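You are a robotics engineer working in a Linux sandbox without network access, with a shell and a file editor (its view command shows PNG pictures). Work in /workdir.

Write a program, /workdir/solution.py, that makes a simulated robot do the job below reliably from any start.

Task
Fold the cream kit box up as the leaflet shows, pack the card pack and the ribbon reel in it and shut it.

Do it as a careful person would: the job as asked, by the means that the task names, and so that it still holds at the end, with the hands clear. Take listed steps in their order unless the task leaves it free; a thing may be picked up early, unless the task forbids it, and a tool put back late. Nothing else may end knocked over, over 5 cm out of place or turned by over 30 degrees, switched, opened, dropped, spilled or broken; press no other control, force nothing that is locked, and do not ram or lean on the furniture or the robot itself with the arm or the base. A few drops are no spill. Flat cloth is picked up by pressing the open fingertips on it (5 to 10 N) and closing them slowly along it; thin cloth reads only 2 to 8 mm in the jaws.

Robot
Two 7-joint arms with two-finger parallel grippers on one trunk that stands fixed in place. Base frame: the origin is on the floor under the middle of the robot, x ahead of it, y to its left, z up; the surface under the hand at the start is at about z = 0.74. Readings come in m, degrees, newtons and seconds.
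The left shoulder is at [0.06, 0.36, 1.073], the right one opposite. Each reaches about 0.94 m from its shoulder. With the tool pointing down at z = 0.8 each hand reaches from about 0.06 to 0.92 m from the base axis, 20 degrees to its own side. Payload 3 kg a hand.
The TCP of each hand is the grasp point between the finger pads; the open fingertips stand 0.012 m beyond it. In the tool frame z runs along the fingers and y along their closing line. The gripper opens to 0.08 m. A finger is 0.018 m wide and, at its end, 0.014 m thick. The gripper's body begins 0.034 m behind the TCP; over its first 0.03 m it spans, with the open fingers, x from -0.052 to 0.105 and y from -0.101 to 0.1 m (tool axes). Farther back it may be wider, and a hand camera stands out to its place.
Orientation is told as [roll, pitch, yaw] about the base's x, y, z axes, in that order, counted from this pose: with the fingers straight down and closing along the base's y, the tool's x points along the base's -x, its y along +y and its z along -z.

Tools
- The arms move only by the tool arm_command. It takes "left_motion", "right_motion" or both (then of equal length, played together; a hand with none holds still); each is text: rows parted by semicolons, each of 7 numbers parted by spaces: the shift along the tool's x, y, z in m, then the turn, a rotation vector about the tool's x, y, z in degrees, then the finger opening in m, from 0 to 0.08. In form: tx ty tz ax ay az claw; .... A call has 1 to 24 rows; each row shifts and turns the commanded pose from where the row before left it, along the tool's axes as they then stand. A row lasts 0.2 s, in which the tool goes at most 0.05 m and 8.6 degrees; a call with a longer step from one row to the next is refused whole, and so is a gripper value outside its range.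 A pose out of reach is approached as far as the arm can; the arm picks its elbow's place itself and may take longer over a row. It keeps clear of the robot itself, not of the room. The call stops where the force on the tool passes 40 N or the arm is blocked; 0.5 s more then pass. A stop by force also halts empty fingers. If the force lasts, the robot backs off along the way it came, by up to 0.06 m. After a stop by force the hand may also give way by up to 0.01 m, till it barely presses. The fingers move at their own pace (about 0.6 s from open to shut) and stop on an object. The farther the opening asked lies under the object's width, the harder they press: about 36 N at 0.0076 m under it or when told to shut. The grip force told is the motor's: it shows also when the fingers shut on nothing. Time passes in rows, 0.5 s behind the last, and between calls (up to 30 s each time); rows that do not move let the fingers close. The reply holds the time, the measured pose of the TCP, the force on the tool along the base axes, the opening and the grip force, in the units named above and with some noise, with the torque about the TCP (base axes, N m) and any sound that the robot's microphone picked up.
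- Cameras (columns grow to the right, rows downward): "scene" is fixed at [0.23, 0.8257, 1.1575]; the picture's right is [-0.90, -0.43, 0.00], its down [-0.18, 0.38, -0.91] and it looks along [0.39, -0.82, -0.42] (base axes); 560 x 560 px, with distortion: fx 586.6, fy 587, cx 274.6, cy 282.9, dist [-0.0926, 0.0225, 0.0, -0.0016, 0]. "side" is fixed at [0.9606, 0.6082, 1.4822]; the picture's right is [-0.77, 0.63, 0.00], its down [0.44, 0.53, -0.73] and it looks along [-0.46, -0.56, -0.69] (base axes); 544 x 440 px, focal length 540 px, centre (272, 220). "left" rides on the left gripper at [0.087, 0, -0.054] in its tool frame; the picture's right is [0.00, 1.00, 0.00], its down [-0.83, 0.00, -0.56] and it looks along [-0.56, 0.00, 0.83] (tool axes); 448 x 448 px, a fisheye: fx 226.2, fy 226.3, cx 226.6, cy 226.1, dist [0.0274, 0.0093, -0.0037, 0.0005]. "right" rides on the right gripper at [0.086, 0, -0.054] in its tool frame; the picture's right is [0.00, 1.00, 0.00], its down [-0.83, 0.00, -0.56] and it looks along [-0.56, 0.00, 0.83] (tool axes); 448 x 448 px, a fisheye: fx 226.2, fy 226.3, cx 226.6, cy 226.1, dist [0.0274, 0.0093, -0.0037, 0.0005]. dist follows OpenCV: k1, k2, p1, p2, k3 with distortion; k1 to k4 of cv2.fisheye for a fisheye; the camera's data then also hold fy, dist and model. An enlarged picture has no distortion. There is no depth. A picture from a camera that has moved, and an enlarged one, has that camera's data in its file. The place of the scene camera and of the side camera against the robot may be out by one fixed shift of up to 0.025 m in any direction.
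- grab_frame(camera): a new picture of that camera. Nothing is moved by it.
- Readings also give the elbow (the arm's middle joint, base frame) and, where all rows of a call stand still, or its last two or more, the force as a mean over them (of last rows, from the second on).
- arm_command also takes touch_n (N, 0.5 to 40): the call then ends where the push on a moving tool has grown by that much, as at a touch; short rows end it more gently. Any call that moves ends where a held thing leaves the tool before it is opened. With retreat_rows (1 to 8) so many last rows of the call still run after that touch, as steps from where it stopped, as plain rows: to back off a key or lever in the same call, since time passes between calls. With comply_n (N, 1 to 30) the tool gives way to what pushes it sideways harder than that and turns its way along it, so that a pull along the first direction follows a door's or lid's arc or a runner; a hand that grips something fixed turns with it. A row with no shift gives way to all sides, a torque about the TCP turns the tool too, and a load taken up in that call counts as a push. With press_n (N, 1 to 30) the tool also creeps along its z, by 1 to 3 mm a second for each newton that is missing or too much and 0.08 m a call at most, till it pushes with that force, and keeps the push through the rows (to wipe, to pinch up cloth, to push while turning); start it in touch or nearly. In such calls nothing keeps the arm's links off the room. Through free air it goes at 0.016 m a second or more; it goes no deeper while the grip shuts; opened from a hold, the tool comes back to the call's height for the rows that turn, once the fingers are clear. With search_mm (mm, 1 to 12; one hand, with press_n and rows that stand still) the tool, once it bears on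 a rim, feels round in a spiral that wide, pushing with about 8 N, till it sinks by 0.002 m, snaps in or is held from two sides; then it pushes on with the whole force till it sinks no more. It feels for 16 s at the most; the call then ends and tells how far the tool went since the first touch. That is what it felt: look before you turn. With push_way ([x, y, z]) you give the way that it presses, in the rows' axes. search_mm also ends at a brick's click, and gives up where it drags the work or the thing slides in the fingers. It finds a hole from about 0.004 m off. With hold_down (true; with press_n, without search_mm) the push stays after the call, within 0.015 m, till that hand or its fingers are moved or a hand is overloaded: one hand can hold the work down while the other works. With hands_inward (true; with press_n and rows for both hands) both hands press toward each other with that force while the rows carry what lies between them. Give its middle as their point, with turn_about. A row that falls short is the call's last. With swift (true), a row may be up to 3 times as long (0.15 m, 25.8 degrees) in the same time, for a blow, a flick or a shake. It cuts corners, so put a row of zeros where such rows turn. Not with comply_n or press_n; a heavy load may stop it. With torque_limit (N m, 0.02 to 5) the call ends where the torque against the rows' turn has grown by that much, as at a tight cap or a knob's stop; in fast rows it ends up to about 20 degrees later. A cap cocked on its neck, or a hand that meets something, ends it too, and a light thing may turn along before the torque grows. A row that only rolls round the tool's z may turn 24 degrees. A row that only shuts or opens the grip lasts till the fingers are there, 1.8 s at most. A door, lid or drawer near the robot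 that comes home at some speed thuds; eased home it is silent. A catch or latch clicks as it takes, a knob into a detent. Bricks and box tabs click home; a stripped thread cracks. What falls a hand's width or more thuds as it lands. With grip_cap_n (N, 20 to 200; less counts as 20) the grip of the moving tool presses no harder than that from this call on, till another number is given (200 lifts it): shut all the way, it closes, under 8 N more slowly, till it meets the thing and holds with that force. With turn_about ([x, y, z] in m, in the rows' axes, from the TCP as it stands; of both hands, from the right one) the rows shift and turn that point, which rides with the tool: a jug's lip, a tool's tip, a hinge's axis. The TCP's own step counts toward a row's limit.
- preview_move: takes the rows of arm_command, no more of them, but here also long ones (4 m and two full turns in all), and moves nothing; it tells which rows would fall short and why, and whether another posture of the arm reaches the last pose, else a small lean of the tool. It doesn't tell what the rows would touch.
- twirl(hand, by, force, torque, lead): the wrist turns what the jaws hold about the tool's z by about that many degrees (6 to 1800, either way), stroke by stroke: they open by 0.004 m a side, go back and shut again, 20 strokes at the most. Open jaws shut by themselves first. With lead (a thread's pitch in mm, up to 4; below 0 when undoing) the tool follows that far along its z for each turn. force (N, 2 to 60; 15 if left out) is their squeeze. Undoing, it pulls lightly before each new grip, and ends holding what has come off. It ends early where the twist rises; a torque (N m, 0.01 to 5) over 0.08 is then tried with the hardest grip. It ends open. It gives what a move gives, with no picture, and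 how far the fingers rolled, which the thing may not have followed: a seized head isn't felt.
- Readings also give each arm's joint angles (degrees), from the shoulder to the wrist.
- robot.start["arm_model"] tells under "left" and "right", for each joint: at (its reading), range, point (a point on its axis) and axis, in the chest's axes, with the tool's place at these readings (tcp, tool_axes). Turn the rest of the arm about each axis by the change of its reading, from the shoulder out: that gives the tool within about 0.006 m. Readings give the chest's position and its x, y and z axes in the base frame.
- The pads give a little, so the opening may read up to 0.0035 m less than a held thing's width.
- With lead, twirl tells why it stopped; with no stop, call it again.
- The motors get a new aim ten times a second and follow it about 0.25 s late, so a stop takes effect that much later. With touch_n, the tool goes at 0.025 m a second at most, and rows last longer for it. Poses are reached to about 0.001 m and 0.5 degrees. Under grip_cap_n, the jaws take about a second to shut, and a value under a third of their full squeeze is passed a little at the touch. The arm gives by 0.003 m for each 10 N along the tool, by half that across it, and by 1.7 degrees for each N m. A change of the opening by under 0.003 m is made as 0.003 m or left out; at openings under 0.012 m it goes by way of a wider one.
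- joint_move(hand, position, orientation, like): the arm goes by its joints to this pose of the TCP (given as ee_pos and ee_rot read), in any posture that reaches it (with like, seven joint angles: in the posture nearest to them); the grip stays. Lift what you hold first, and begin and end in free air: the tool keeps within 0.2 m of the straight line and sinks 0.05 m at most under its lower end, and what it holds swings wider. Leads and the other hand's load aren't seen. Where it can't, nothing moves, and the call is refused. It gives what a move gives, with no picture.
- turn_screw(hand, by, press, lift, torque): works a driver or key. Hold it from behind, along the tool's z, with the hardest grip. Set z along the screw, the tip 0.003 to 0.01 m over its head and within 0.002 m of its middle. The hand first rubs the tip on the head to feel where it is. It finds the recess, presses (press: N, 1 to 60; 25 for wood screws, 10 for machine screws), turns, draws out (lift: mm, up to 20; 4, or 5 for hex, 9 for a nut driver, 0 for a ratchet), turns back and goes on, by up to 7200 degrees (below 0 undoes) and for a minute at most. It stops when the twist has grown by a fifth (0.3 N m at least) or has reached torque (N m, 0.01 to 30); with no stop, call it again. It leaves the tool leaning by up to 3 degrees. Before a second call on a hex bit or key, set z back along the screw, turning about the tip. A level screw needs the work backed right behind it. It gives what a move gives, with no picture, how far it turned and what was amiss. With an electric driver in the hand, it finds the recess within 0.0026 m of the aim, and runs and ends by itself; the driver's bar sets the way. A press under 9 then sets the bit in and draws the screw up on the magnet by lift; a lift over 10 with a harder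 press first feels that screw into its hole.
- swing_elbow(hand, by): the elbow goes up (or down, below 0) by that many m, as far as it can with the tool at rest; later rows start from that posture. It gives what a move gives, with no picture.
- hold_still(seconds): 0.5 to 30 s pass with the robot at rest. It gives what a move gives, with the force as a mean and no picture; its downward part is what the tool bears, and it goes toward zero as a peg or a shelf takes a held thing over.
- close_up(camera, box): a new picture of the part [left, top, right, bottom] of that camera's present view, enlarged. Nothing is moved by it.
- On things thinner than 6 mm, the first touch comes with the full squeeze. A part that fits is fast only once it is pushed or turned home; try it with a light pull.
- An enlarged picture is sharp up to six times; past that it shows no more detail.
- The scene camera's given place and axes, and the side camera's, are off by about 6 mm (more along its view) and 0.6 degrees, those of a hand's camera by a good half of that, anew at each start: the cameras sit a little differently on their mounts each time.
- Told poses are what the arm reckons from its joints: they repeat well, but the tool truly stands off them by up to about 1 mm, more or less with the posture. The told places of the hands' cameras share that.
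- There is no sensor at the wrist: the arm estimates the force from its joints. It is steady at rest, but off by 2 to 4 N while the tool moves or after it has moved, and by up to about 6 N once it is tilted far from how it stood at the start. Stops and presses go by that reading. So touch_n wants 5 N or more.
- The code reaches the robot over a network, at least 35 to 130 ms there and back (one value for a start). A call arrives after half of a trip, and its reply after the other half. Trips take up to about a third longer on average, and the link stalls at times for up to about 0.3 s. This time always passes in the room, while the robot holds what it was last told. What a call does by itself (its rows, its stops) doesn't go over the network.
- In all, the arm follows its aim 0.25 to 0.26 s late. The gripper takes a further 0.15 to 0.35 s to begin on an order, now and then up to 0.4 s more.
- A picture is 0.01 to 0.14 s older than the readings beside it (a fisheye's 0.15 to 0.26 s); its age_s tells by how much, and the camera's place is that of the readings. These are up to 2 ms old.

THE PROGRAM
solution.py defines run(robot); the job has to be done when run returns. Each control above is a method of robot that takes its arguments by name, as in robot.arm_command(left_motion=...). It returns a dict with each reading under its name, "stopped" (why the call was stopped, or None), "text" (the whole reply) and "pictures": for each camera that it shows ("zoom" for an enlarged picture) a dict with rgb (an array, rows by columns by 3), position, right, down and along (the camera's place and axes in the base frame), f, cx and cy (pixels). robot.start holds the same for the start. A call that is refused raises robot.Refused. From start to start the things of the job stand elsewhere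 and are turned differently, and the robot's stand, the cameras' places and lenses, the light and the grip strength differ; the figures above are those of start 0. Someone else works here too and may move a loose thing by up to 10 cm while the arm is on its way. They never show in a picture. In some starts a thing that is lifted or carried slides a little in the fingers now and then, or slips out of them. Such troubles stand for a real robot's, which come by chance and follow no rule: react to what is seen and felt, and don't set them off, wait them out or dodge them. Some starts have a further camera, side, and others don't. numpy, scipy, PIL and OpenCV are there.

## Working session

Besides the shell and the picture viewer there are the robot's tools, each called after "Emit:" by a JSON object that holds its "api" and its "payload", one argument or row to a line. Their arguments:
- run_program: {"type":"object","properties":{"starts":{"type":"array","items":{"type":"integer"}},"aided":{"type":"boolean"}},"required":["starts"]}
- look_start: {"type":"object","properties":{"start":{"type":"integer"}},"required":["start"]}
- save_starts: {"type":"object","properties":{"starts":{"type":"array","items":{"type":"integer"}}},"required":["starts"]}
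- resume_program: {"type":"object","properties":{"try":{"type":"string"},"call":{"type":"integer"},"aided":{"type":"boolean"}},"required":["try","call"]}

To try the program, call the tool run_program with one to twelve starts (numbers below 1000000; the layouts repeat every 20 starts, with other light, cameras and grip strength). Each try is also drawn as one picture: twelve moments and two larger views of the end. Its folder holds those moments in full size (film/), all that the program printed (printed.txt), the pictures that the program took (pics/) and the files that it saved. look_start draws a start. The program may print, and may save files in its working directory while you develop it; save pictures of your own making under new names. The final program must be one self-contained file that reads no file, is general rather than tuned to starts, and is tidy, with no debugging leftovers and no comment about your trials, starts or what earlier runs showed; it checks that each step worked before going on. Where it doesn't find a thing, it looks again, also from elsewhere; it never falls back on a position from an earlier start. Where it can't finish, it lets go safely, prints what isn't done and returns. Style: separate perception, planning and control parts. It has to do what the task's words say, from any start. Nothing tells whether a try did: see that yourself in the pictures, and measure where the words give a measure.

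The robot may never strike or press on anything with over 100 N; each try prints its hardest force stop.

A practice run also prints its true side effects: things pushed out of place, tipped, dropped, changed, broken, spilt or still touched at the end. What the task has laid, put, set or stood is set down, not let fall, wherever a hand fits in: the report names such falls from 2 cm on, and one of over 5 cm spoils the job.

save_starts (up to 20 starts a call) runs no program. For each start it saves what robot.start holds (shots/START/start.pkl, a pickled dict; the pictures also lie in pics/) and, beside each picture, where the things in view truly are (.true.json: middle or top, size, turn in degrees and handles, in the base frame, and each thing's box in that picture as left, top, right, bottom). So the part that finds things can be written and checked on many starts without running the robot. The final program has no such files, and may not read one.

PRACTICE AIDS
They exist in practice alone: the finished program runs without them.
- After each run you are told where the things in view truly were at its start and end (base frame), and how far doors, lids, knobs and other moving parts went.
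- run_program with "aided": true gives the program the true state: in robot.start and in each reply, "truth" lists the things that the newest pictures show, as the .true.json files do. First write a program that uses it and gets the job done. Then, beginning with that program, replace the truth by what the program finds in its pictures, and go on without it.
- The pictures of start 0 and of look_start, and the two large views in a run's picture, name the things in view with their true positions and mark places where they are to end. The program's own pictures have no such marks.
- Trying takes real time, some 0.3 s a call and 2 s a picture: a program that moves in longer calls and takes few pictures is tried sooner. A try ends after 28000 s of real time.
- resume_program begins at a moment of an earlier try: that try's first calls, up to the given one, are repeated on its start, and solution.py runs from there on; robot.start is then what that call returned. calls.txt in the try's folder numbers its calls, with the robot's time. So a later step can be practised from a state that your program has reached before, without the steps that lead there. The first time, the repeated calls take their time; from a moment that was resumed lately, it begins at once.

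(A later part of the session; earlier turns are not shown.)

Emit:
{"api": "run_program", "payload": {
  "starts": [1000,1001,1002,1003,1004,1005,1006,1007,1008,1009]
}}

```text
start 1000: the program ran to its end; ended at 1072 s after 517 calls; force stops 0; side effects: none; picture: runs/108_start1000/film.png
truly, at the start (base frame, m): cream kit box middle [0.623, 0.159, 0.741], turned 29.0 degrees; card pack middle [0.593, -0.163, 0.756], turned -85.0 degrees; cream kit box inside top [0.623, 0.161, 0.743], turned 29.0 degrees; ribbon reel middle [0.723, -0.16, 0.756], turned -88.0 degrees; goods board middle [0.663, -0.161, 0.744], turned -88.0 degrees; cream kit box back wall middle [0.578, 0.241, 0.741], turned to -0.0 degrees (shut 90.0, open 0.0); cream kit box right back ear middle [0.676, 0.295, 0.741], turned to 0.0 degrees (shut 90.0, open 0.0); cream kit box left back ear middle [0.479, 0.184, 0.741], turned to 0.0 degrees (shut 90.0, open 0.0); cream kit box right side middle [0.722, 0.215, 0.741], turned to -0.0 degrees (shut 90.0, open 0.0); cream kit box lid middle [0.534, 0.317, 0.741], turned to -0.0 degrees (shut 90.0, open 0.0); cream kit box left side middle [0.525, 0.104, 0.741], turned to -0.0 degrees (shut 90.0, open 0.0); cream kit box front wall middle [0.669, 0.078, 0.741], turned to -0.0 degrees (shut 90.0, open 0.0); cream kit box right lid wing middle [0.621, 0.37, 0.741], turned to 0.0 degrees (shut 90.0, open 0.0); cream kit box left lid wing middle [0.444, 0.27, 0.741], turned to 0.0 degrees (shut 90.0, open 0.0); cream kit box wall top middle [0.684, 0.052, 0.741], turned to -0.0 degrees (shut 90.0, open 0.0); cream kit box right front ear middle [0.767, 0.134, 0.741], turned to -0.0 degrees (shut 90.0, open 0.0)
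truly, at the end (base frame, m): cream kit box middle [0.495, 0.092, 0.741], turned 0.0 degrees; card pack middle [0.517, 0.098, 0.751], turned 0.0 degrees; cream kit box inside top [0.495, 0.094, 0.743], turned 0.0 degrees; ribbon reel middle [0.452, 0.098, 0.751], turned -89.0 degrees; cream kit box wall top middle [0.495, 0.029, 0.795], turned to 86.0 degrees (shut 90.0, open 0.0); cream kit box front wall middle [0.495, 0.025, 0.768], turned to 89.5 degrees (shut 90.0, open 0.0); cream kit box inner wall middle [0.495, 0.032, 0.769], turned to 93.2 degrees (shut 90.0, open 0.0); cream kit box lid flap middle [0.495, 0.037, 0.77], turned to 86.4 degrees (shut 90.0, open 0.0); cream kit box left front ear middle [0.437, 0.029, 0.768], turned to 89.6 degrees (shut 90.0, open 0.0); cream kit box right front ear middle [0.552, 0.029, 0.768], turned to 89.6 degrees (shut 90.0, open 0.0); cream kit box lid middle [0.495, 0.099, 0.793], turned to 93.4 degrees (shut 90.0, open 0.0); cream kit box left lid wing middle [0.412, 0.097, 0.774], turned to 88.8 degrees (shut 90.0, open 0.0); cream kit box right lid wing middle [0.577, 0.096, 0.774], turned to 88.3 degrees (shut 90.0, open 0.0); cream kit box left side middle [0.408, 0.092, 0.768], turned to 89.5 degrees (shut 90.0, open 0.0); cream kit box right side middle [0.581, 0.092, 0.768], turned to 89.5 degrees (shut 90.0, open 0.0); cream kit box back wall middle [0.495, 0.16, 0.768], turned to 87.7 degrees (shut 90.0, open 0.0)
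truly, parts that move: cream kit box back wall turns from 90 (shut) to 0 (open) degrees: -0 at the start, -3.2 to 89.9 on the way, 87.7 at the end; cream kit box right back ear turns from 90 (shut) to 0 (open) degrees: 0 at the start, -20.7 to 142.5 on the way, 89.5 at the end; cream kit box left back ear turns from 90 (shut) to 0 (open) degrees: 0 at the start, -23.9 to 144.9 on the way, 89.6 at the end; cream kit box right side turns from 90 (shut) to 0 (open) degrees: -0 at the start, -0 to 145.4 on the way, 89.5 at the end; cream kit box lid turns from 90 (shut) to 0 (open) degrees: -0 at the start, -0.8 to 93.4 on the way, 93.4 at the end; cream kit box left side turns from 90 (shut) to 0 (open) degrees: -0 at the start, -0 to 146.5 on the way, 89.5 at the end; cream kit box front wall turns from 90 (shut) to 0 (open) degrees: -0 at the start, -0.2 to 90.5 on the way, 89.5 at the end; cream kit box right lid wing turns from 90 (shut) to 0 (open) degrees: 0 at the start, 0 to 148.4 on the way, 88.3 at the end

start 1001: the program ran to its end; ended at 1031 s after 508 calls; force stops 0; side effects: none; picture: runs/108_start1001/film.png
truly, at the start (base frame, m): cream kit box middle [0.539, 0.065, 0.741], turned -14.0 degrees; card pack middle [0.54, -0.22, 0.756], turned -98.0 degrees; cream kit box inside top [0.539, 0.067, 0.743], turned -14.0 degrees; ribbon reel middle [0.668, -0.245, 0.756], turned -101.0 degrees; goods board middle [0.609, -0.233, 0.744], turned -101.0 degrees; cream kit box lid middle [0.582, 0.241, 0.741], turned to -0.0 degrees (shut 90.0, open 0.0); cream kit box lid flap middle [0.602, 0.322, 0.741], turned to 0.0 degrees (shut 90.0, open 0.0); cream kit box back wall middle [0.561, 0.156, 0.741], turned to -0.0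 degrees (shut 90.0, open 0.0); cream kit box right lid wing middle [0.682, 0.22, 0.741], turned to 0.0 degrees (shut 90.0, open 0.0); cream kit box left lid wing middle [0.484, 0.269, 0.741], turned to 0.0 degrees (shut 90.0, open 0.0); leaflet middle [0.818, 0.127, 0.873], turned -95.0 degrees; cream kit box right back ear middle [0.671, 0.128, 0.741], turned to 0.0 degrees (shut 90.0, open 0.0); cream kit box left back ear middle [0.451, 0.182, 0.741], turned to 0.0 degrees (shut 90.0, open 0.0); cream kit box inner wall middle [0.502, -0.083, 0.741], turned to 0.0 degrees (shut 90.0, open 0.0); cream kit box right front ear middle [0.626, -0.052, 0.741], turned to -0.0 degrees (shut 90.0, open 0.0); cream kit box wall top middle [0.509, -0.054, 0.741], turned to -0.0 degrees (shut 90.0, open 0.0)
truly, at the end (base frame, m): cream kit box middle [0.497, 0.084, 0.741], turned -1.0 degrees; card pack middle [0.522, 0.087, 0.751], turned -1.0 degrees; cream kit box inside top [0.497, 0.086, 0.743], turned -1.0 degrees; ribbon reel middle [0.455, 0.088, 0.751], turned -102.0 degrees; cream kit box wall top middle [0.496, 0.021, 0.795], turned to 86.6 degrees (shut 90.0, open 0.0); cream kit box front wall middle [0.496, 0.017, 0.768], turned to 89.5 degrees (shut 90.0, open 0.0); cream kit box lid flap middle [0.496, 0.029, 0.771], turned to 86.6 degrees (shut 90.0, open 0.0); cream kit box inner wall middle [0.496, 0.024, 0.769], turned to 92.6 degrees (shut 90.0, open 0.0); cream kit box right front ear middle [0.553, 0.019, 0.768], turned to 89.6 degrees (shut 90.0, open 0.0); cream kit box left front ear middle [0.438, 0.022, 0.768], turned to 89.6 degrees (shut 90.0, open 0.0); cream kit box lid middle [0.498, 0.091, 0.794], turned to 93.1 degrees (shut 90.0,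 open 0.0); cream kit box right lid wing middle [0.58, 0.087, 0.774], turned to 88.0 degrees (shut 90.0, open 0.0); cream kit box left lid wing middle [0.415, 0.09, 0.774], turned to 88.5 degrees (shut 90.0, open 0.0); cream kit box right side middle [0.584, 0.082, 0.768], turned to 89.4 degrees (shut 90.0, open 0.0); cream kit box left side middle [0.411, 0.086, 0.768], turned to 89.4 degrees (shut 90.0, open 0.0); cream kit box back wall middle [0.499, 0.152, 0.768], turned to 87.7 degrees (shut 90.0, open 0.0)
truly, parts that move: cream kit box lid turns from 90 (shut) to 0 (open) degrees: -0 at the start, -1.8 to 93.1 on the way, 93.1 at the end; cream kit box lid flap turns from 90 (shut) to 0 (open) degrees: 0 at the start, 0 to 104.6 on the way, 86.6 at the end; cream kit box back wall turns from 90 (shut) to 0 (open) degrees: -0 at the start, -2.3 to 88.9 on the way, 87.7 at the end; cream kit box right lid wing turns from 90 (shut) to 0 (open) degrees: 0 at the start, 0 to 146.8 on the way, 88 at the end; cream kit box left lid wing turns from 90 (shut) to 0 (open) degrees: 0 at the start, 0 to 149 on the way, 88.5 at the end; cream kit box right back ear turns from 90 (shut) to 0 (open) degrees: 0 at the start, -16.2 to 145.4 on the way, 89.5 at the end; cream kit box left back ear turns from 90 (shut) to 0 (open) degrees: 0 at the start, -25.7 to 144.4 on the way, 89.5 at the end; cream kit box inner wall turns from 90 (shut) to 0 (open) degrees: 0 at the start, 0 to 127.4 on the way, 92.6 at the end

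start 1002: the program ran to its end; ended at 1038 s after 523 calls; force stops 0; side effects: none; picture: runs/108_start1002/film.png
truly, at the start (base frame, m): cream kit box middle [0.471, 0.112, 0.741], turned 1.0 degrees; card pack middle [0.551, -0.204, 0.756], turned 91.0 degrees; cream kit box inside top [0.471, 0.114, 0.743], turned 1.0 degrees; ribbon reel middle [0.421, -0.198, 0.756], turned 88.0 degrees; cream kit box back wall middle [0.47, 0.206, 0.741], turned to -0.0 degrees (shut 90.0, open 0.0); cream kit box lid middle [0.469, 0.294, 0.741], turned to -0.0 degrees (shut 90.0, open 0.0); cream kit box right lid wing middle [0.571, 0.298, 0.741], turned to 0.0 degrees (shut 90.0, open 0.0); cream kit box right back ear middle [0.583, 0.206, 0.741], turned to 0.0 degrees (shut 90.0, open 0.0); leaflet middle [0.712, 0.125, 0.873], turned -90.0 degrees; goods board middle [0.481, -0.201, 0.744], turned 88.0 degrees; cream kit box lid flap middle [0.468, 0.377, 0.741], turned to 0.0 degrees (shut 90.0, open 0.0); cream kit box left lid wing middle [0.368, 0.296, 0.741], turned to 0.0 degrees (shut 90.0, open 0.0); cream kit box right side middle [0.584, 0.113, 0.741], turned to -0.0 degrees (shut 90.0, open 0.0); cream kit box left back ear middle [0.357, 0.204, 0.741], turned to 0.0 degrees (shut 90.0, open 0.0); cream kit box left side middle [0.358, 0.111, 0.741], turned to -0.0 degrees (shut 90.0, open 0.0); cream kit box front wall middle [0.472, 0.019, 0.741], turned to -0.0 degrees (shut 90.0, open 0.0)
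truly, at the end (base frame, m): cream kit box middle [0.449, 0.094, 0.741], turned 0.0 degrees; card pack middle [0.472, 0.096, 0.751], turned -180.0 degrees; cream kit box inside top [0.449, 0.096, 0.743], turned 0.0 degrees; ribbon reel middle [0.404, 0.099, 0.751], turned 88.0 degrees; cream kit box wall top middle [0.45, 0.031, 0.795], turned to 86.4 degrees (shut 90.0, open 0.0); cream kit box front wall middle [0.45, 0.027, 0.768], turned to 89.5 degrees (shut 90.0, open 0.0); cream kit box inner wall middle [0.45, 0.035, 0.769], turned to 92.9 degrees (shut 90.0, open 0.0); cream kit box lid flap middle [0.45, 0.039, 0.77], turned to 86.3 degrees (shut 90.0, open 0.0); cream kit box left front ear middle [0.392, 0.031, 0.768], turned to 89.6 degrees (shut 90.0, open 0.0); cream kit box right front ear middle [0.507, 0.031, 0.768], turned to 89.6 degrees (shut 90.0, open 0.0); cream kit box lid middle [0.449, 0.101, 0.793], turned to 93.4 degrees (shut 90.0, open 0.0); cream kit box left lid wing middle [0.367, 0.098, 0.774], turned to 88.0 degrees (shut 90.0, open 0.0); cream kit box right lid wing middle [0.532, 0.099, 0.774], turned to 88.0 degrees (shut 90.0, open 0.0); cream kit box left side middle [0.363, 0.094, 0.768], turned to 89.5 degrees (shut 90.0, open 0.0); cream kit box right side middle [0.536, 0.095, 0.768], turned to 89.5 degrees (shut 90.0, open 0.0); cream kit box back wall middle [0.449, 0.162, 0.768], turned to 87.7 degrees (shut 90.0, open 0.0)
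truly, parts that move: cream kit box back wall turns from 90 (shut) to 0 (open) degrees: -0 at the start, -3.5 to 88 on the way, 87.7 at the end; cream kit box lid turns from 90 (shut) to 0 (open) degrees: -0 at the start, -1.4 to 93.4 on the way, 93.4 at the end; cream kit box right lid wing turns from 90 (shut) to 0 (open) degrees: 0 at the start, 0 to 147.9 on the way, 88 at the end; cream kit box right back ear turns from 90 (shut) to 0 (open) degrees: 0 at the start, -18.3 to 142.6 on the way, 89.5 at the end; cream kit box lid flap turns from 90 (shut) to 0 (open) degrees: 0 at the start, 0 to 110.1 on the way, 86.3 at the end; cream kit box left lid wing turns from 90 (shut) to 0 (open) degrees: 0 at the start, 0 to 146.2 on the way, 88 at the end; cream kit box right side turns from 90 (shut) to 0 (open) degrees: -0 at the start, -0 to 144.4 on the way, 89.5 at the end; cream kit box left back ear turns from 90 (shut) to 0 (open) degrees: 0 at the start, -23.9 to 145.4 on the way, 89.5 at the end

start 1003: the program ran to its end; ended at 1112 s after 541 calls; force stops 0; side effects: none; picture: runs/108_start1003/film.png
truly, at the start (base frame, m): cream kit box middle [0.403, 0.16, 0.741], turned -19.0 degrees; card pack middle [0.512, -0.161, 0.756], turned 100.0 degrees; cream kit box inside top [0.404, 0.161, 0.743], turned -19.0 degrees; ribbon reel middle [0.383, -0.176, 0.756], turned 97.0 degrees; leaflet middle [0.76, 0.166, 0.873], turned -82.0 degrees; cream kit box right lid wing middle [0.56, 0.3, 0.741], turned to 0.0 degrees (shut 90.0, open 0.0); goods board middle [0.443, -0.169, 0.744], turned 97.0 degrees; cream kit box right back ear middle [0.541, 0.21, 0.741], turned to 0.0 degrees (shut 90.0, open 0.0); cream kit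 box lid middle [0.463, 0.331, 0.741], turned to -0.0 degrees (shut 90.0, open 0.0); cream kit box lid flap middle [0.491, 0.41, 0.741], turned to 0.0 degrees (shut 90.0, open 0.0); cream kit box back wall middle [0.434, 0.248, 0.741], turned to -0.0 degrees (shut 90.0, open 0.0); cream kit box right side middle [0.51, 0.122, 0.741], turned to -0.0 degrees (shut 90.0, open 0.0); cream kit box left lid wing middle [0.368, 0.367, 0.741], turned to 0.0 degrees (shut 90.0, open 0.0); cream kit box right front ear middle [0.48, 0.035, 0.741], turned to -0.0 degrees (shut 90.0, open 0.0); cream kit box inner wall middle [0.353, 0.016, 0.741], turned to -0.0 degrees (shut 90.0, open 0.0); cream kit box left back ear middle [0.327, 0.284, 0.741], turned to 0.0 degrees (shut 90.0, open 0.0)
truly, at the end (base frame, m): cream kit box middle [0.487, 0.121, 0.741], turned 5.0 degrees; card pack middle [0.513, 0.125, 0.751], turned -174.0 degrees; cream kit box inside top [0.487, 0.122, 0.743], turned 5.0 degrees; ribbon reel middle [0.441, 0.12, 0.751], turned 102.0 degrees; cream kit box wall top middle [0.492, 0.057, 0.795], turned to 86.4 degrees (shut 90.0, open 0.0); cream kit box front wall middle [0.492, 0.054, 0.768], turned to 89.5 degrees (shut 90.0, open 0.0); cream kit box inner wall middle [0.492, 0.061, 0.769], turned to 92.8 degrees (shut 90.0, open 0.0); cream kit box lid flap middle [0.491, 0.066, 0.769], turned to 85.9 degrees (shut 90.0, open 0.0); cream kit box right front ear middle [0.549, 0.062, 0.768], turned to 89.6 degrees (shut 90.0, open 0.0); cream kit box left front ear middle [0.435, 0.053, 0.768], turned to 89.6 degrees (shut 90.0, open 0.0); cream kit box lid middle [0.486, 0.128, 0.793], turned to 93.8 degrees (shut 90.0, open 0.0); cream kit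 box right lid wing middle [0.569, 0.132, 0.773], turned to 88.3 degrees (shut 90.0, open 0.0); cream kit box left lid wing middle [0.405, 0.118, 0.773], turned to 89.4 degrees (shut 90.0, open 0.0); cream kit box right side middle [0.573, 0.128, 0.768], turned to 89.6 degrees (shut 90.0, open 0.0); cream kit box left side middle [0.4, 0.114, 0.768], turned to 89.6 degrees (shut 90.0, open 0.0); cream kit box back wall middle [0.481, 0.188, 0.768], turned to 87.7 degrees (shut 90.0, open 0.0)
truly, parts that move: cream kit box right lid wing turns from 90 (shut) to 0 (open) degrees: 0 at the start, 0 to 148.6 on the way, 88.3 at the end; cream kit box right back ear turns from 90 (shut) to 0 (open) degrees: 0 at the start, -13.3 to 145.4 on the way, 89.5 at the end; cream kit box lid turns from 90 (shut) to 0 (open) degrees: -0 at the start, -1.2 to 93.8 on the way, 93.8 at the end; cream kit box lid flap turns from 90 (shut) to 0 (open) degrees: 0 at the start, 0 to 107.2 on the way, 85.9 at the end; cream kit box back wall turns from 90 (shut) to 0 (open) degrees: -0 at the start, -3.7 to 87.8 on the way, 87.7 at the end; cream kit box right side turns from 90 (shut) to 0 (open) degrees: -0 at the start, -0 to 142.6 on the way, 89.6 at the end; cream kit box left lid wing turns from 90 (shut) to 0 (open) degrees: 0 at the start, 0 to 150.8 on the way, 89.4 at the end; cream kit box right front ear turns from 90 (shut) to 0 (open) degrees: -0 at the start, -13.1 to 144.5 on the way, 89.6 at the end

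start 1004: the program ran to its end; ended at 1069 s after 522 calls; force stops 0; side effects: none; picture: runs/108_start1004/film.png
truly, at the start (base frame, m): cream kit box middle [0.644, 0.159, 0.741], turned 24.0 degrees; card pack middle [0.622, -0.171, 0.756], turned 120.0 degrees; cream kit box inside top [0.643, 0.161, 0.743], turned 24.0 degrees; ribbon reel middle [0.507, -0.231, 0.756], turned 117.0 degrees; goods board middle [0.56, -0.203, 0.744], turned 117.0 degrees; cream kit box lid middle [0.571, 0.326, 0.741], turned to -0.0 degrees (shut 90.0, open 0.0); cream kit box back wall middle [0.606, 0.245, 0.741], turned to -0.0 degrees (shut 90.0, open 0.0); cream kit box left lid wing middle [0.477, 0.287, 0.741], turned to 0.0 degrees (shut 90.0, open 0.0); cream kit box left back ear middle [0.503, 0.199, 0.741], turned to 0.0 degrees (shut 90.0, open 0.0); cream kit box right lid wing middle [0.663, 0.369, 0.741], turned to 0.0 degrees (shut 90.0, open 0.0); cream kit box lid flap middle [0.538, 0.402, 0.741], turned to 0.0 degrees (shut 90.0, open 0.0); cream kit box right back ear middle [0.71, 0.29, 0.741], turned to 0.0 degrees (shut 90.0, open 0.0); cream kit box left side middle [0.54, 0.114, 0.741], turned to -0.0 degrees (shut 90.0, open 0.0); cream kit box right side middle [0.747, 0.205, 0.741], turned to -0.0 degrees (shut 90.0, open 0.0); cream kit box front wall middle [0.681, 0.074, 0.741], turned to -0.0 degrees (shut 90.0, open 0.0); cream kit box left front ear middle [0.578, 0.029, 0.741], turned to -0.0 degrees (shut 90.0, open 0.0)
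truly, at the end (base frame, m): cream kit box middle [0.497, 0.092, 0.741], turned 2.0 degrees; card pack middle [0.52, 0.097, 0.751], turned -178.0 degrees; cream kit box inside top [0.497, 0.094, 0.743], turned 2.0 degrees; ribbon reel middle [0.451, 0.093, 0.751], turned 120.0 degrees; cream kit box wall top middle [0.499, 0.029, 0.795], turned to 86.3 degrees (shut 90.0, open 0.0); cream kit box front wall middle [0.499, 0.025, 0.768], turned to 89.5 degrees (shut 90.0, open 0.0); cream kit box inner wall middle [0.499, 0.033, 0.769], turned to 93.0 degrees (shut 90.0, open 0.0); cream kit box lid flap middle [0.499, 0.037, 0.769], turned to 86.1 degrees (shut 90.0, open 0.0); cream kit box left front ear middle [0.442, 0.027, 0.768], turned to 89.6 degrees (shut 90.0, open 0.0); cream kit box right front ear middle [0.556, 0.031, 0.768], turned to 89.6 degrees (shut 90.0, open 0.0); cream kit box lid middle [0.497, 0.099, 0.793], turned to 93.7 degrees (shut 90.0, open 0.0); cream kit box left lid wing middle [0.414, 0.094, 0.773], turned to 88.1 degrees (shut 90.0, open 0.0); cream kit box right lid wing middle [0.58, 0.099, 0.773], turned to 88.4 degrees (shut 90.0, open 0.0); cream kit box left side middle [0.411, 0.09, 0.768], turned to 89.5 degrees (shut 90.0, open 0.0); cream kit box right side middle [0.584, 0.095, 0.768], turned to 89.5 degrees (shut 90.0, open 0.0); cream kit box back wall middle [0.495, 0.16, 0.768], turned to 87.7 degrees (shut 90.0, open 0.0)
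truly, parts that move: cream kit box lid turns from 90 (shut) to 0 (open) degrees: -0 at the start, -0.9 to 93.7 on the way, 93.7 at the end; cream kit box back wall turns from 90 (shut) to 0 (open) degrees: -0 at the start, -1.8 to 89.3 on the way, 87.7 at the end; cream kit box left lid wing turns from 90 (shut) to 0 (open) degrees: 0 at the start, -0.1 to 148.2 on the way, 88.1 at the end; cream kit box left back ear turns from 90 (shut) to 0 (open) degrees: 0 at the start, -21.7 to 146.8 on the way, 89.5 at the end; cream kit box right lid wing turns from 90 (shut) to 0 (open) degrees: 0 at the start, 0 to 148.5 on the way, 88.4 at the end; cream kit box lid flap turns from 90 (shut) to 0 (open) degrees: 0 at the start, 0 to 109.8 on the way, 86.1 at the end; cream kit box right back ear turns from 90 (shut) to 0 (open) degrees: 0 at the start, -13.4 to 143.1 on the way, 89.5 at the end; cream kit box left side turns from 90 (shut) to 0 (open) degrees: -0 at the start, -0 to 145.7 on the way, 89.5 at the end

start 1005: the program ran to its end; ended at 1020 s after 508 calls; force stops 0; side effects: none; picture: runs/108_start1005/film.png
truly, at the start (base frame, m): cream kit box middle [0.504, 0.095, 0.741], turned 27.0 degrees; card pack middle [0.47, -0.202, 0.756], turned -73.0 degrees; cream kit box inside top [0.503, 0.096, 0.743], turned 27.0 degrees; ribbon reel middle [0.596, -0.17, 0.756], turned -76.0 degrees; cream kit box back wall middle [0.462, 0.178, 0.741], turned to -0.0 degrees (shut 90.0, open 0.0); cream kit box right back ear middle [0.563, 0.228, 0.741], turned to 0.0 degrees (shut 90.0, open 0.0); cream kit box right side middle [0.605, 0.146, 0.741], turned to -0.0 degrees (shut 90.0, open 0.0); cream kit box right lid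 wing middle [0.512, 0.305, 0.741], turned to 0.0 degrees (shut 90.0, open 0.0); cream kit box lid middle [0.422, 0.257, 0.741], turned to -0.0 degrees (shut 90.0, open 0.0); goods board middle [0.537, -0.185, 0.744], turned -76.0 degrees; cream kit box left back ear middle [0.361, 0.127, 0.741], turned to 0.0 degrees (shut 90.0, open 0.0); cream kit box left lid wing middle [0.33, 0.214, 0.741], turned to 0.0 degrees (shut 90.0, open 0.0); cream kit box front wall middle [0.546, 0.011, 0.741], turned to -0.0 degrees (shut 90.0, open 0.0); cream kit box right front ear middle [0.646, 0.063, 0.741], turned to -0.0 degrees (shut 90.0, open 0.0); cream kit box lid flap middle [0.385, 0.331, 0.741], turned to 0.0 degrees (shut 90.0, open 0.0); cream kit box left side middle [0.403, 0.044, 0.741], turned to -0.0 degrees (shut 90.0, open 0.0)
truly, at the end (base frame, m): cream kit box middle [0.498, 0.093, 0.741], turned 2.0 degrees; card pack middle [0.523, 0.097, 0.751], turned 2.0 degrees; cream kit box inside top [0.498, 0.095, 0.743], turned 2.0 degrees; ribbon reel middle [0.454, 0.094, 0.751], turned -75.0 degrees; cream kit box wall top middle [0.5, 0.03, 0.795], turned to 85.1 degrees (shut 90.0, open 0.0); cream kit box front wall middle [0.5, 0.027, 0.768], turned to 89.5 degrees (shut 90.0, open 0.0); cream kit box lid flap middle [0.5, 0.038, 0.771], turned to 86.6 degrees (shut 90.0, open 0.0); cream kit box inner wall middle [0.5, 0.034, 0.769], turned to 94.1 degrees (shut 90.0, open 0.0); cream kit box left front ear middle [0.443, 0.028, 0.768], turned to 89.6 degrees (shut 90.0, open 0.0); cream kit box right front ear middle [0.558, 0.032, 0.768], turned to 89.6 degrees (shut 90.0, open 0.0); cream kit box lid middle [0.498, 0.1, 0.794], turned to 93.1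 degrees (shut 90.0, open 0.0); cream kit box left lid wing middle [0.415, 0.095, 0.774], turned to 89.1 degrees (shut 90.0, open 0.0); cream kit box right lid wing middle [0.58, 0.101, 0.774], turned to 88.0 degrees (shut 90.0, open 0.0); cream kit box left side middle [0.411, 0.09, 0.768], turned to 89.4 degrees (shut 90.0, open 0.0); cream kit box right side middle [0.585, 0.096, 0.768], turned to 89.4 degrees (shut 90.0, open 0.0); cream kit box back wall middle [0.495, 0.161, 0.768], turned to 87.7 degrees (shut 90.0, open 0.0)
truly, parts that move: cream kit box back wall turns from 90 (shut) to 0 (open) degrees: -0 at the start, -2.4 to 88.3 on the way, 87.7 at the end; cream kit box right back ear turns from 90 (shut) to 0 (open) degrees: 0 at the start, -16.4 to 144.9 on the way, 89.5 at the end; cream kit box right side turns from 90 (shut) to 0 (open) degrees: -0 at the start, -0 to 143.6 on the way, 89.4 at the end; cream kit box right lid wing turns from 90 (shut) to 0 (open) degrees: 0 at the start, 0 to 146.1 on the way, 88 at the end; cream kit box lid turns from 90 (shut) to 0 (open) degrees: -0 at the start, -1.2 to 93.1 on the way, 93.1 at the end; cream kit box left back ear turns from 90 (shut) to 0 (open) degrees: 0 at the start, -24.7 to 143.9 on the way, 89.5 at the end; cream kit box left lid wing turns from 90 (shut) to 0 (open) degrees: 0 at the start, 0 to 149.9 on the way, 89.1 at the end; cream kit box front wall turns from 90 (shut) to 0 (open) degrees: -0 at the start, -0.4 to 90.5 on the way, 89.5 at the end

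start 1006: the program ran to its end; ended at 1057 s after 503 calls; force stops 0; side effects: none; picture: runs/108_start1006/film.png
truly, at the start (base frame, m): cream kit box middle [0.45, 0.129, 0.741], turned -21.0 degrees; card pack middle [0.507, -0.212, 0.756], turned 65.0 degrees; cream kit box inside top [0.451, 0.131, 0.743], turned -21.0 degrees; ribbon reel middle [0.392, -0.151, 0.756], turned 62.0 degrees; goods board middle [0.445, -0.179, 0.744], turned 62.0 degrees; cream kit box back wall middle [0.484, 0.216, 0.741], turned to -0.0 degrees (shut 90.0, open 0.0); cream kit box lid middle [0.515, 0.298, 0.741], turned to -0.0 degrees (shut 90.0, open 0.0); cream kit box left lid wing middle [0.422, 0.338, 0.741], turned to 0.0 degrees (shut 90.0, open 0.0); cream kit box left back ear middle [0.378, 0.256, 0.741], turned to 0.0 degrees (shut 90.0, open 0.0); cream kit box right lid wing middle [0.611, 0.264, 0.741], turned to 0.0 degrees (shut 90.0, open 0.0); cream kit box lid flap middle [0.546, 0.376, 0.741], turned to 0.0 degrees (shut 90.0, open 0.0); cream kit box right back ear middle [0.589, 0.175, 0.741], turned to 0.0 degrees (shut 90.0, open 0.0); cream kit box left side middle [0.344, 0.17, 0.741], turned to -0.0 degrees (shut 90.0, open 0.0); cream kit box right side middle [0.555, 0.088, 0.741], turned to -0.0 degrees (shut 90.0, open 0.0); cream kit box front wall middle [0.416, 0.042, 0.741], turned to -0.0 degrees (shut 90.0, open 0.0); cream kit box right front ear middle [0.522, 0.002, 0.741], turned to -0.0 degrees (shut 90.0, open 0.0)
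truly, at the end (base frame, m): cream kit box middle [0.498, 0.116, 0.741], turned -2.0 degrees; card pack middle [0.52, 0.121, 0.751], turned 179.0 degrees; cream kit box inside top [0.498, 0.117, 0.743], turned -2.0 degrees; ribbon reel middle [0.454, 0.123, 0.751], turned 61.0 degrees; cream kit box wall top middle [0.496, 0.052, 0.795], turned to 86.6 degrees (shut 90.0, open 0.0); cream kit box front wall middle [0.496, 0.049, 0.768], turned to 89.5 degrees (shut 90.0, open 0.0); cream kit box inner wall middle [0.496, 0.056, 0.769], turned to 92.6 degrees (shut 90.0, open 0.0); cream kit box lid flap middle [0.496, 0.06, 0.769], turned to 86.1 degrees (shut 90.0, open 0.0); cream kit box left front ear middle [0.439, 0.054, 0.768], turned to 89.6 degrees (shut 90.0, open 0.0); cream kit box right front ear middle [0.553, 0.051, 0.768], turned to 89.6 degrees (shut 90.0, open 0.0); cream kit box lid middle [0.498, 0.123, 0.793], turned to 93.7 degrees (shut 90.0, open 0.0); cream kit box left lid wing middle [0.415, 0.123, 0.773], turned to 88.0 degrees (shut 90.0, open 0.0); cream kit box right lid wing middle [0.58, 0.118, 0.773], turned to 88.6 degrees (shut 90.0, open 0.0); cream kit box left side middle [0.411, 0.118, 0.768], turned to 89.5 degrees (shut 90.0, open 0.0); cream kit box right side middle [0.584, 0.113, 0.768], turned to 89.5 degrees (shut 90.0, open 0.0); cream kit box back wall middle [0.5, 0.183, 0.768], turned to 87.7 degrees (shut 90.0, open 0.0)
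truly, parts that move: cream kit box back wall turns from 90 (shut) to 0 (open) degrees: -0 at the start, -3.1 to 89.1 on the way, 87.7 at the end; cream kit box lid turns from 90 (shut) to 0 (open) degrees: -0 at the start, -1 to 93.7 on the way, 93.7 at the end; cream kit box left lid wing turns from 90 (shut) to 0 (open) degrees: 0 at the start, 0 to 147.5 on the way, 88 at the end; cream kit box left back ear turns from 90 (shut) to 0 (open) degrees: 0 at the start, -19.5 to 145.9 on the way, 89.5 at the end; cream kit box right lid wing turns from 90 (shut) to 0 (open) degrees: 0 at the start, 0 to 148.9 on the way, 88.6 at the end; cream kit box lid flap turns from 90 (shut) to 0 (open) degrees: 0 at the start, 0 to 111.2 on the way, 86.1 at the end; cream kit box right back ear turns from 90 (shut) to 0 (open) degrees: 0 at the start, -18.6 to 143.3 on the way, 89.5 at the end; cream kit box left side turns from 90 (shut) to 0 (open) degrees: -0 at the start, -0 to 144.9 on the way, 89.5 at the end

start 1007: the program ran to its end; ended at 1057 s after 523 calls; force stops 0; side effects: none; picture: runs/108_start1007/film.png
truly, at the start (base frame, m): cream kit box middle [0.583, 0.136, 0.741], turned -4.0 degrees; card pack middle [0.572, -0.139, 0.756], turned 112.0 degrees; cream kit box inside top [0.583, 0.138, 0.743], turned -4.0 degrees; ribbon reel middle [0.449, -0.181, 0.756], turned 109.0 degrees; cream kit box left back ear middle [0.477, 0.237, 0.741], turned to 0.0 degrees (shut 90.0, open 0.0); cream kit box left lid wing middle [0.496, 0.327, 0.741], turned to 0.0 degrees (shut 90.0, open 0.0); goods board middle [0.505, -0.162, 0.744], turned 109.0 degrees; cream kit box back wall middle [0.59, 0.229, 0.741], turned to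 -0.0 degrees (shut 90.0, open 0.0); cream kit box lid middle [0.597, 0.317, 0.741], turned to -0.0 degrees (shut 90.0, open 0.0); cream kit box left side middle [0.47, 0.144, 0.741], turned to -0.0 degrees (shut 90.0, open 0.0); cream kit box lid flap middle [0.603, 0.4, 0.741], turned to 0.0 degrees (shut 90.0, open 0.0); cream kit box right lid wing middle [0.698, 0.312, 0.741], turned to 0.0 degrees (shut 90.0, open 0.0); cream kit box right back ear middle [0.703, 0.22, 0.741], turned to 0.0 degrees (shut 90.0, open 0.0); cream kit box inner wall middle [0.572, -0.016, 0.741], turned to -0.0 degrees (shut 90.0, open 0.0); cream kit box left front ear middle [0.464, 0.052, 0.741], turned to -0.0 degrees (shut 90.0, open 0.0); cream kit box front wall middle [0.576, 0.043, 0.741], turned to -0.0 degrees (shut 90.0, open 0.0)
truly, at the end (base frame, m): cream kit box middle [0.499, 0.121, 0.741], turned 2.0 degrees; card pack middle [0.524, 0.123, 0.751], turned -178.0 degrees; cream kit box inside top [0.499, 0.123, 0.743], turned 2.0 degrees; ribbon reel middle [0.456, 0.12, 0.751], turned 111.0 degrees; cream kit box wall top middle [0.502, 0.057, 0.795], turned to 86.7 degrees (shut 90.0, open 0.0); cream kit box front wall middle [0.502, 0.054, 0.768], turned to 89.5 degrees (shut 90.0, open 0.0); cream kit box lid flap middle [0.501, 0.066, 0.771], turned to 86.9 degrees (shut 90.0, open 0.0); cream kit box inner wall middle [0.502, 0.061, 0.769], turned to 92.5 degrees (shut 90.0, open 0.0); cream kit box right front ear middle [0.559, 0.06, 0.768], turned to 89.6 degrees (shut 90.0, open 0.0); cream kit box left front ear middle [0.444, 0.055, 0.768], turned to 89.6 degrees (shut 90.0, open 0.0); cream kit box lid middle [0.499, 0.128, 0.794], turned to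 92.8 degrees (shut 90.0, open 0.0); cream kit box right lid wing middle [0.582, 0.128, 0.774], turned to 88.0 degrees (shut 90.0, open 0.0); cream kit box left lid wing middle [0.417, 0.122, 0.774], turned to 89.4 degrees (shut 90.0, open 0.0); cream kit box right side middle [0.586, 0.124, 0.768], turned to 89.4 degrees (shut 90.0, open 0.0); cream kit box left side middle [0.413, 0.118, 0.768], turned to 89.4 degrees (shut 90.0, open 0.0); cream kit box back wall middle [0.497, 0.189, 0.768], turned to 87.6 degrees (shut 90.0, open 0.0)
truly, parts that move: cream kit box left back ear turns from 90 (shut) to 0 (open) degrees: 0 at the start, -24.6 to 144.4 on the way, 89.5 at the end; cream kit box left lid wing turns from 90 (shut) to 0 (open) degrees: 0 at the start, 0 to 150.9 on the way, 89.4 at the end; cream kit box back wall turns from 90 (shut) to 0 (open) degrees: -0 at the start, -3.6 to 88.4 on the way, 87.6 at the end; cream kit box lid turns from 90 (shut) to 0 (open) degrees: -0 at the start, -1.4 to 92.8 on the way, 92.8 at the end; cream kit box left side turns from 90 (shut) to 0 (open) degrees: -0 at the start, -0 to 146.8 on the way, 89.4 at the end; cream kit box lid flap turns from 90 (shut) to 0 (open) degrees: 0 at the start, 0 to 104.7 on the way, 86.9 at the end; cream kit box right lid wing turns from 90 (shut) to 0 (open) degrees: 0 at the start, 0 to 144.9 on the way, 88 at the end; cream kit box right back ear turns from 90 (shut) to 0 (open) degrees: 0 at the start, -14.8 to 146.1 on the way, 89.5 at the end

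start 1008: the program ran to its end; ended at 1030 s after 516 calls; force stops 0; side effects: none; picture: runs/108_start1008/film.png
truly, at the start (base frame, m): cream kit box middle [0.398, 0.003, 0.741], turned 12.0 degrees; card pack middle [0.353, -0.31, 0.756], turned -81.0 degrees; cream kit box inside top [0.398, 0.005, 0.743], turned 12.0 degrees; ribbon reel middle [0.482, -0.296, 0.756], turned -84.0 degrees; leaflet middle [0.75, 0.063, 0.873], turned -86.0 degrees; cream kit box right side middle [0.509, 0.026, 0.741], turned to -0.0 degrees (shut 90.0, open 0.0); cream kit box right front ear middle [0.528, -0.065, 0.741], turned to -0.0 degrees (shut 90.0, open 0.0); cream kit box right back ear middle [0.49, 0.116, 0.741], turned to 0.0 degrees (shut 90.0, open 0.0); goods board middle [0.423, -0.302, 0.744], turned -84.0 degrees; cream kit box front wall middle [0.417, -0.088, 0.741], turned to -0.0 degrees (shut 90.0, open 0.0); cream kit box right lid wing middle [0.461, 0.204, 0.741], turned to 0.0 degrees (shut 90.0, open 0.0); cream kit box back wall middle [0.379, 0.094, 0.741], turned to -0.0 degrees (shut 90.0, open 0.0); cream kit box wall top middle [0.423, -0.118, 0.741], turned to -0.0 degrees (shut 90.0, open 0.0); cream kit box inner wall middle [0.429, -0.147, 0.741], turned to -0.0 degrees (shut 90.0, open 0.0); cream kit box lid middle [0.362, 0.18, 0.741], turned to -0.0 degrees (shut 90.0, open 0.0); cream kit box left side middle [0.287, -0.02, 0.741], turned to -0.0 degrees (shut 90.0, open 0.0)
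truly, at the end (base frame, m): cream kit box middle [0.482, 0.081, 0.741], turned -2.0 degrees; card pack middle [0.506, 0.085, 0.751], turned -2.0 degrees; cream kit box inside top [0.482, 0.083, 0.743], turned -2.0 degrees; ribbon reel middle [0.443, 0.08, 0.751], turned -76.0 degrees; cream kit box wall top middle [0.48, 0.017, 0.795], turned to 86.3 degrees (shut 90.0, open 0.0); cream kit box front wall middle [0.48, 0.014, 0.768], turned to 89.5 degrees (shut 90.0, open 0.0); cream kit box lid flap middle [0.48, 0.026, 0.771], turned to 86.6 degrees (shut 90.0, open 0.0); cream kit box inner wall middle [0.48, 0.021, 0.769], turned to 92.9 degrees (shut 90.0, open 0.0); cream kit box left front ear middle [0.422, 0.019, 0.768], turned to 89.6 degrees (shut 90.0, open 0.0); cream kit box right front ear middle [0.537, 0.016, 0.768], turned to 89.6 degrees (shut 90.0, open 0.0); cream kit box lid middle [0.482, 0.088, 0.794], turned to 93.2 degrees (shut 90.0, open 0.0); cream kit box left lid wing middle [0.399, 0.088, 0.774], turned to 88.8 degrees (shut 90.0, open 0.0); cream kit box right lid wing middle [0.565, 0.083, 0.774], turned to 88.0 degrees (shut 90.0, open 0.0); cream kit box left side middle [0.395, 0.084, 0.768], turned to 89.4 degrees (shut 90.0, open 0.0); cream kit box right side middle [0.568, 0.078, 0.768], turned to 89.4 degrees (shut 90.0, open 0.0); cream kit box back wall middle [0.484, 0.149, 0.768], turned to 87.7 degrees (shut 90.0, open 0.0)
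truly, parts that move: cream kit box right side turns from 90 (shut) to 0 (open) degrees: -0 at the start, -0 to 144.4 on the way, 89.4 at the end; cream kit box right front ear turns from 90 (shut) to 0 (open) degrees: -0 at the start, -18.1 to 144.8 on the way, 89.6 at the end; cream kit box right back ear turns from 90 (shut) to 0 (open) degrees: 0 at the start, -18.3 to 143.6 on the way, 89.5 at the end; cream kit box front wall turns from 90 (shut) to 0 (open) degrees: -0 at the start, -0.1 to 90.5 on the way, 89.5 at the end; cream kit box right lid wing turns from 90 (shut) to 0 (open) degrees: 0 at the start, 0 to 147.9 on the way, 88 at the end; cream kit box back wall turns from 90 (shut) to 0 (open) degrees: -0 at the start, -2.9 to 89.2 on the way, 87.7 at the end; cream kit box wall top turns from 90 (shut) to 0 (open) degrees: -0 at the start, -0 to 88.3 on the way, 86.3 at the end; cream kit box inner wall turns from 90 (shut) to 0 (open) degrees: -0 at the start, -0 to 129.6 on the way, 92.9 at the end

start 1009: the program ran to its end; ended at 1061 s after 522 calls; force stops 0; side effects: none; picture: runs/108_start1009/film.png
truly, at the start (base frame, m): cream kit box middle [0.632, 0.092, 0.741], turned -21.0 degrees; card pack middle [0.678, -0.216, 0.756], turned 104.0 degrees; cream kit box inside top [0.633, 0.093, 0.743], turned -21.0 degrees; ribbon reel middle [0.55, -0.24, 0.756], turned 101.0 degrees; cream kit box left side middle [0.526, 0.132, 0.741], turned to -0.0 degrees (shut 90.0, open 0.0); cream kit box left back ear middle [0.56, 0.218, 0.741], turned to 0.0 degrees (shut 90.0, open 0.0); cream kit box back wall middle [0.666, 0.179, 0.741], turned to -0.0 degrees (shut 90.0, open 0.0); cream kit box left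 front ear middle [0.494, 0.046, 0.741], turned to -0.0 degrees (shut 90.0, open 0.0); cream kit box front wall middle [0.599, 0.004, 0.741], turned to -0.0 degrees (shut 90.0, open 0.0); cream kit box left lid wing middle [0.603, 0.3, 0.741], turned to 0.0 degrees (shut 90.0, open 0.0); cream kit box lid middle [0.697, 0.261, 0.741], turned to -0.0 degrees (shut 90.0, open 0.0); cream kit box wall top middle [0.588, -0.023, 0.741], turned to -0.0 degrees (shut 90.0, open 0.0); cream kit box right side middle [0.738, 0.051, 0.741], turned to -0.0 degrees (shut 90.0, open 0.0); cream kit box right back ear middle [0.771, 0.138, 0.741], turned to 0.0 degrees (shut 90.0, open 0.0); cream kit box inner wall middle [0.578, -0.051, 0.741], turned to -0.0 degrees (shut 90.0, open 0.0); goods board middle [0.609, -0.229, 0.744], turned 101.0 degrees
truly, at the end (base frame, m): cream kit box middle [0.548, 0.09, 0.741], turned 0.0 degrees; card pack middle [0.571, 0.094, 0.751], turned -179.0 degrees; cream kit box inside top [0.548, 0.091, 0.743], turned 0.0 degrees; ribbon reel middle [0.504, 0.096, 0.751], turned 101.0 degrees; cream kit box wall top middle [0.549, 0.026, 0.795], turned to 85.4 degrees (shut 90.0, open 0.0); cream kit box front wall middle [0.549, 0.023, 0.768], turned to 89.5 degrees (shut 90.0, open 0.0); cream kit box lid flap middle [0.549, 0.034, 0.77], turned to 87.9 degrees (shut 90.0, open 0.0); cream kit box inner wall middle [0.549, 0.03, 0.769], turned to 93.8 degrees (shut 90.0, open 0.0); cream kit box left front ear middle [0.491, 0.026, 0.768], turned to 89.6 degrees (shut 90.0, open 0.0); cream kit box right front ear middle [0.606, 0.027, 0.768], turned to 89.6 degrees (shut 90.0, open 0.0); cream kit box lid middle [0.548, 0.095, 0.793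], turned to 92.1 degrees (shut 90.0, open 0.0); cream kit box left lid wing middle [0.465, 0.092, 0.774], turned to 88.0 degrees (shut 90.0, open 0.0); cream kit box right lid wing middle [0.631, 0.094, 0.774], turned to 88.0 degrees (shut 90.0, open 0.0); cream kit box left side middle [0.461, 0.089, 0.768], turned to 89.4 degrees (shut 90.0, open 0.0); cream kit box right side middle [0.635, 0.09, 0.768], turned to 89.4 degrees (shut 90.0, open 0.0); cream kit box back wall middle [0.548, 0.157, 0.768], turned to 88.9 degrees (shut 90.0, open 0.0)
truly, parts that move: cream kit box left side turns from 90 (shut) to 0 (open) degrees: -0 at the start, -0 to 145.7 on the way, 89.4 at the end; cream kit box left back ear turns from 90 (shut) to 0 (open) degrees: 0 at the start, -21.7 to 145.5 on the way, 89.5 at the end; cream kit box back wall turns from 90 (shut) to 0 (open) degrees: -0 at the start, -3.2 to 90.2 on the way, 88.9 at the end; cream kit box left front ear turns from 90 (shut) to 0 (open) degrees: -0 at the start, -21.5 to 144.2 on the way, 89.6 at the end; cream kit box front wall turns from 90 (shut) to 0 (open) degrees: -0 at the start, -0.1 to 90.5 on the way, 89.5 at the end; cream kit box left lid wing turns from 90 (shut) to 0 (open) degrees: 0 at the start, -0.1 to 145.3 on the way, 88 at the end; cream kit box lid turns from 90 (shut) to 0 (open) degrees: -0 at the start, -1.5 to 92.1 on the way, 92.1 at the end; cream kit box wall top turns from 90 (shut) to 0 (open) degrees: -0 at the start, -0.2 to 88 on the way, 85.4 at the end
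```

```bash
cd /workdir && cat > dev/ends.py <<'E'
import sys,glob
from PIL import Image,ImageDraw
ds=sorted(glob.glob(f'/workdir/runs/{sys.argv[1]}_*'))
W=Image.new('RGB',(1500,600))
for k,d in enumerate(ds):
    f=sorted(glob.glob(d+'/pics/*_right.png'))[-1]
    i=Image.open(f).convert('RGB').crop((74,100,374,400)); ImageDraw.Draw(i).text((4,4),d.split('_')[-1],fill='yellow')
    W.paste(i,(300*(k%5),300*(k//5))); print(d[-4:],repr(open(d+'/printed.txt').read()[:200]),end=' ')
W.save('/tmp/ends.png')
E
python3 dev/ends.py 108
```

```text
1000 '' 1001 '' 1002 '' 1003 '' 1004 '' 1005 '' 1006 '' 1007 '' 1008 '' 1009 '' 
```

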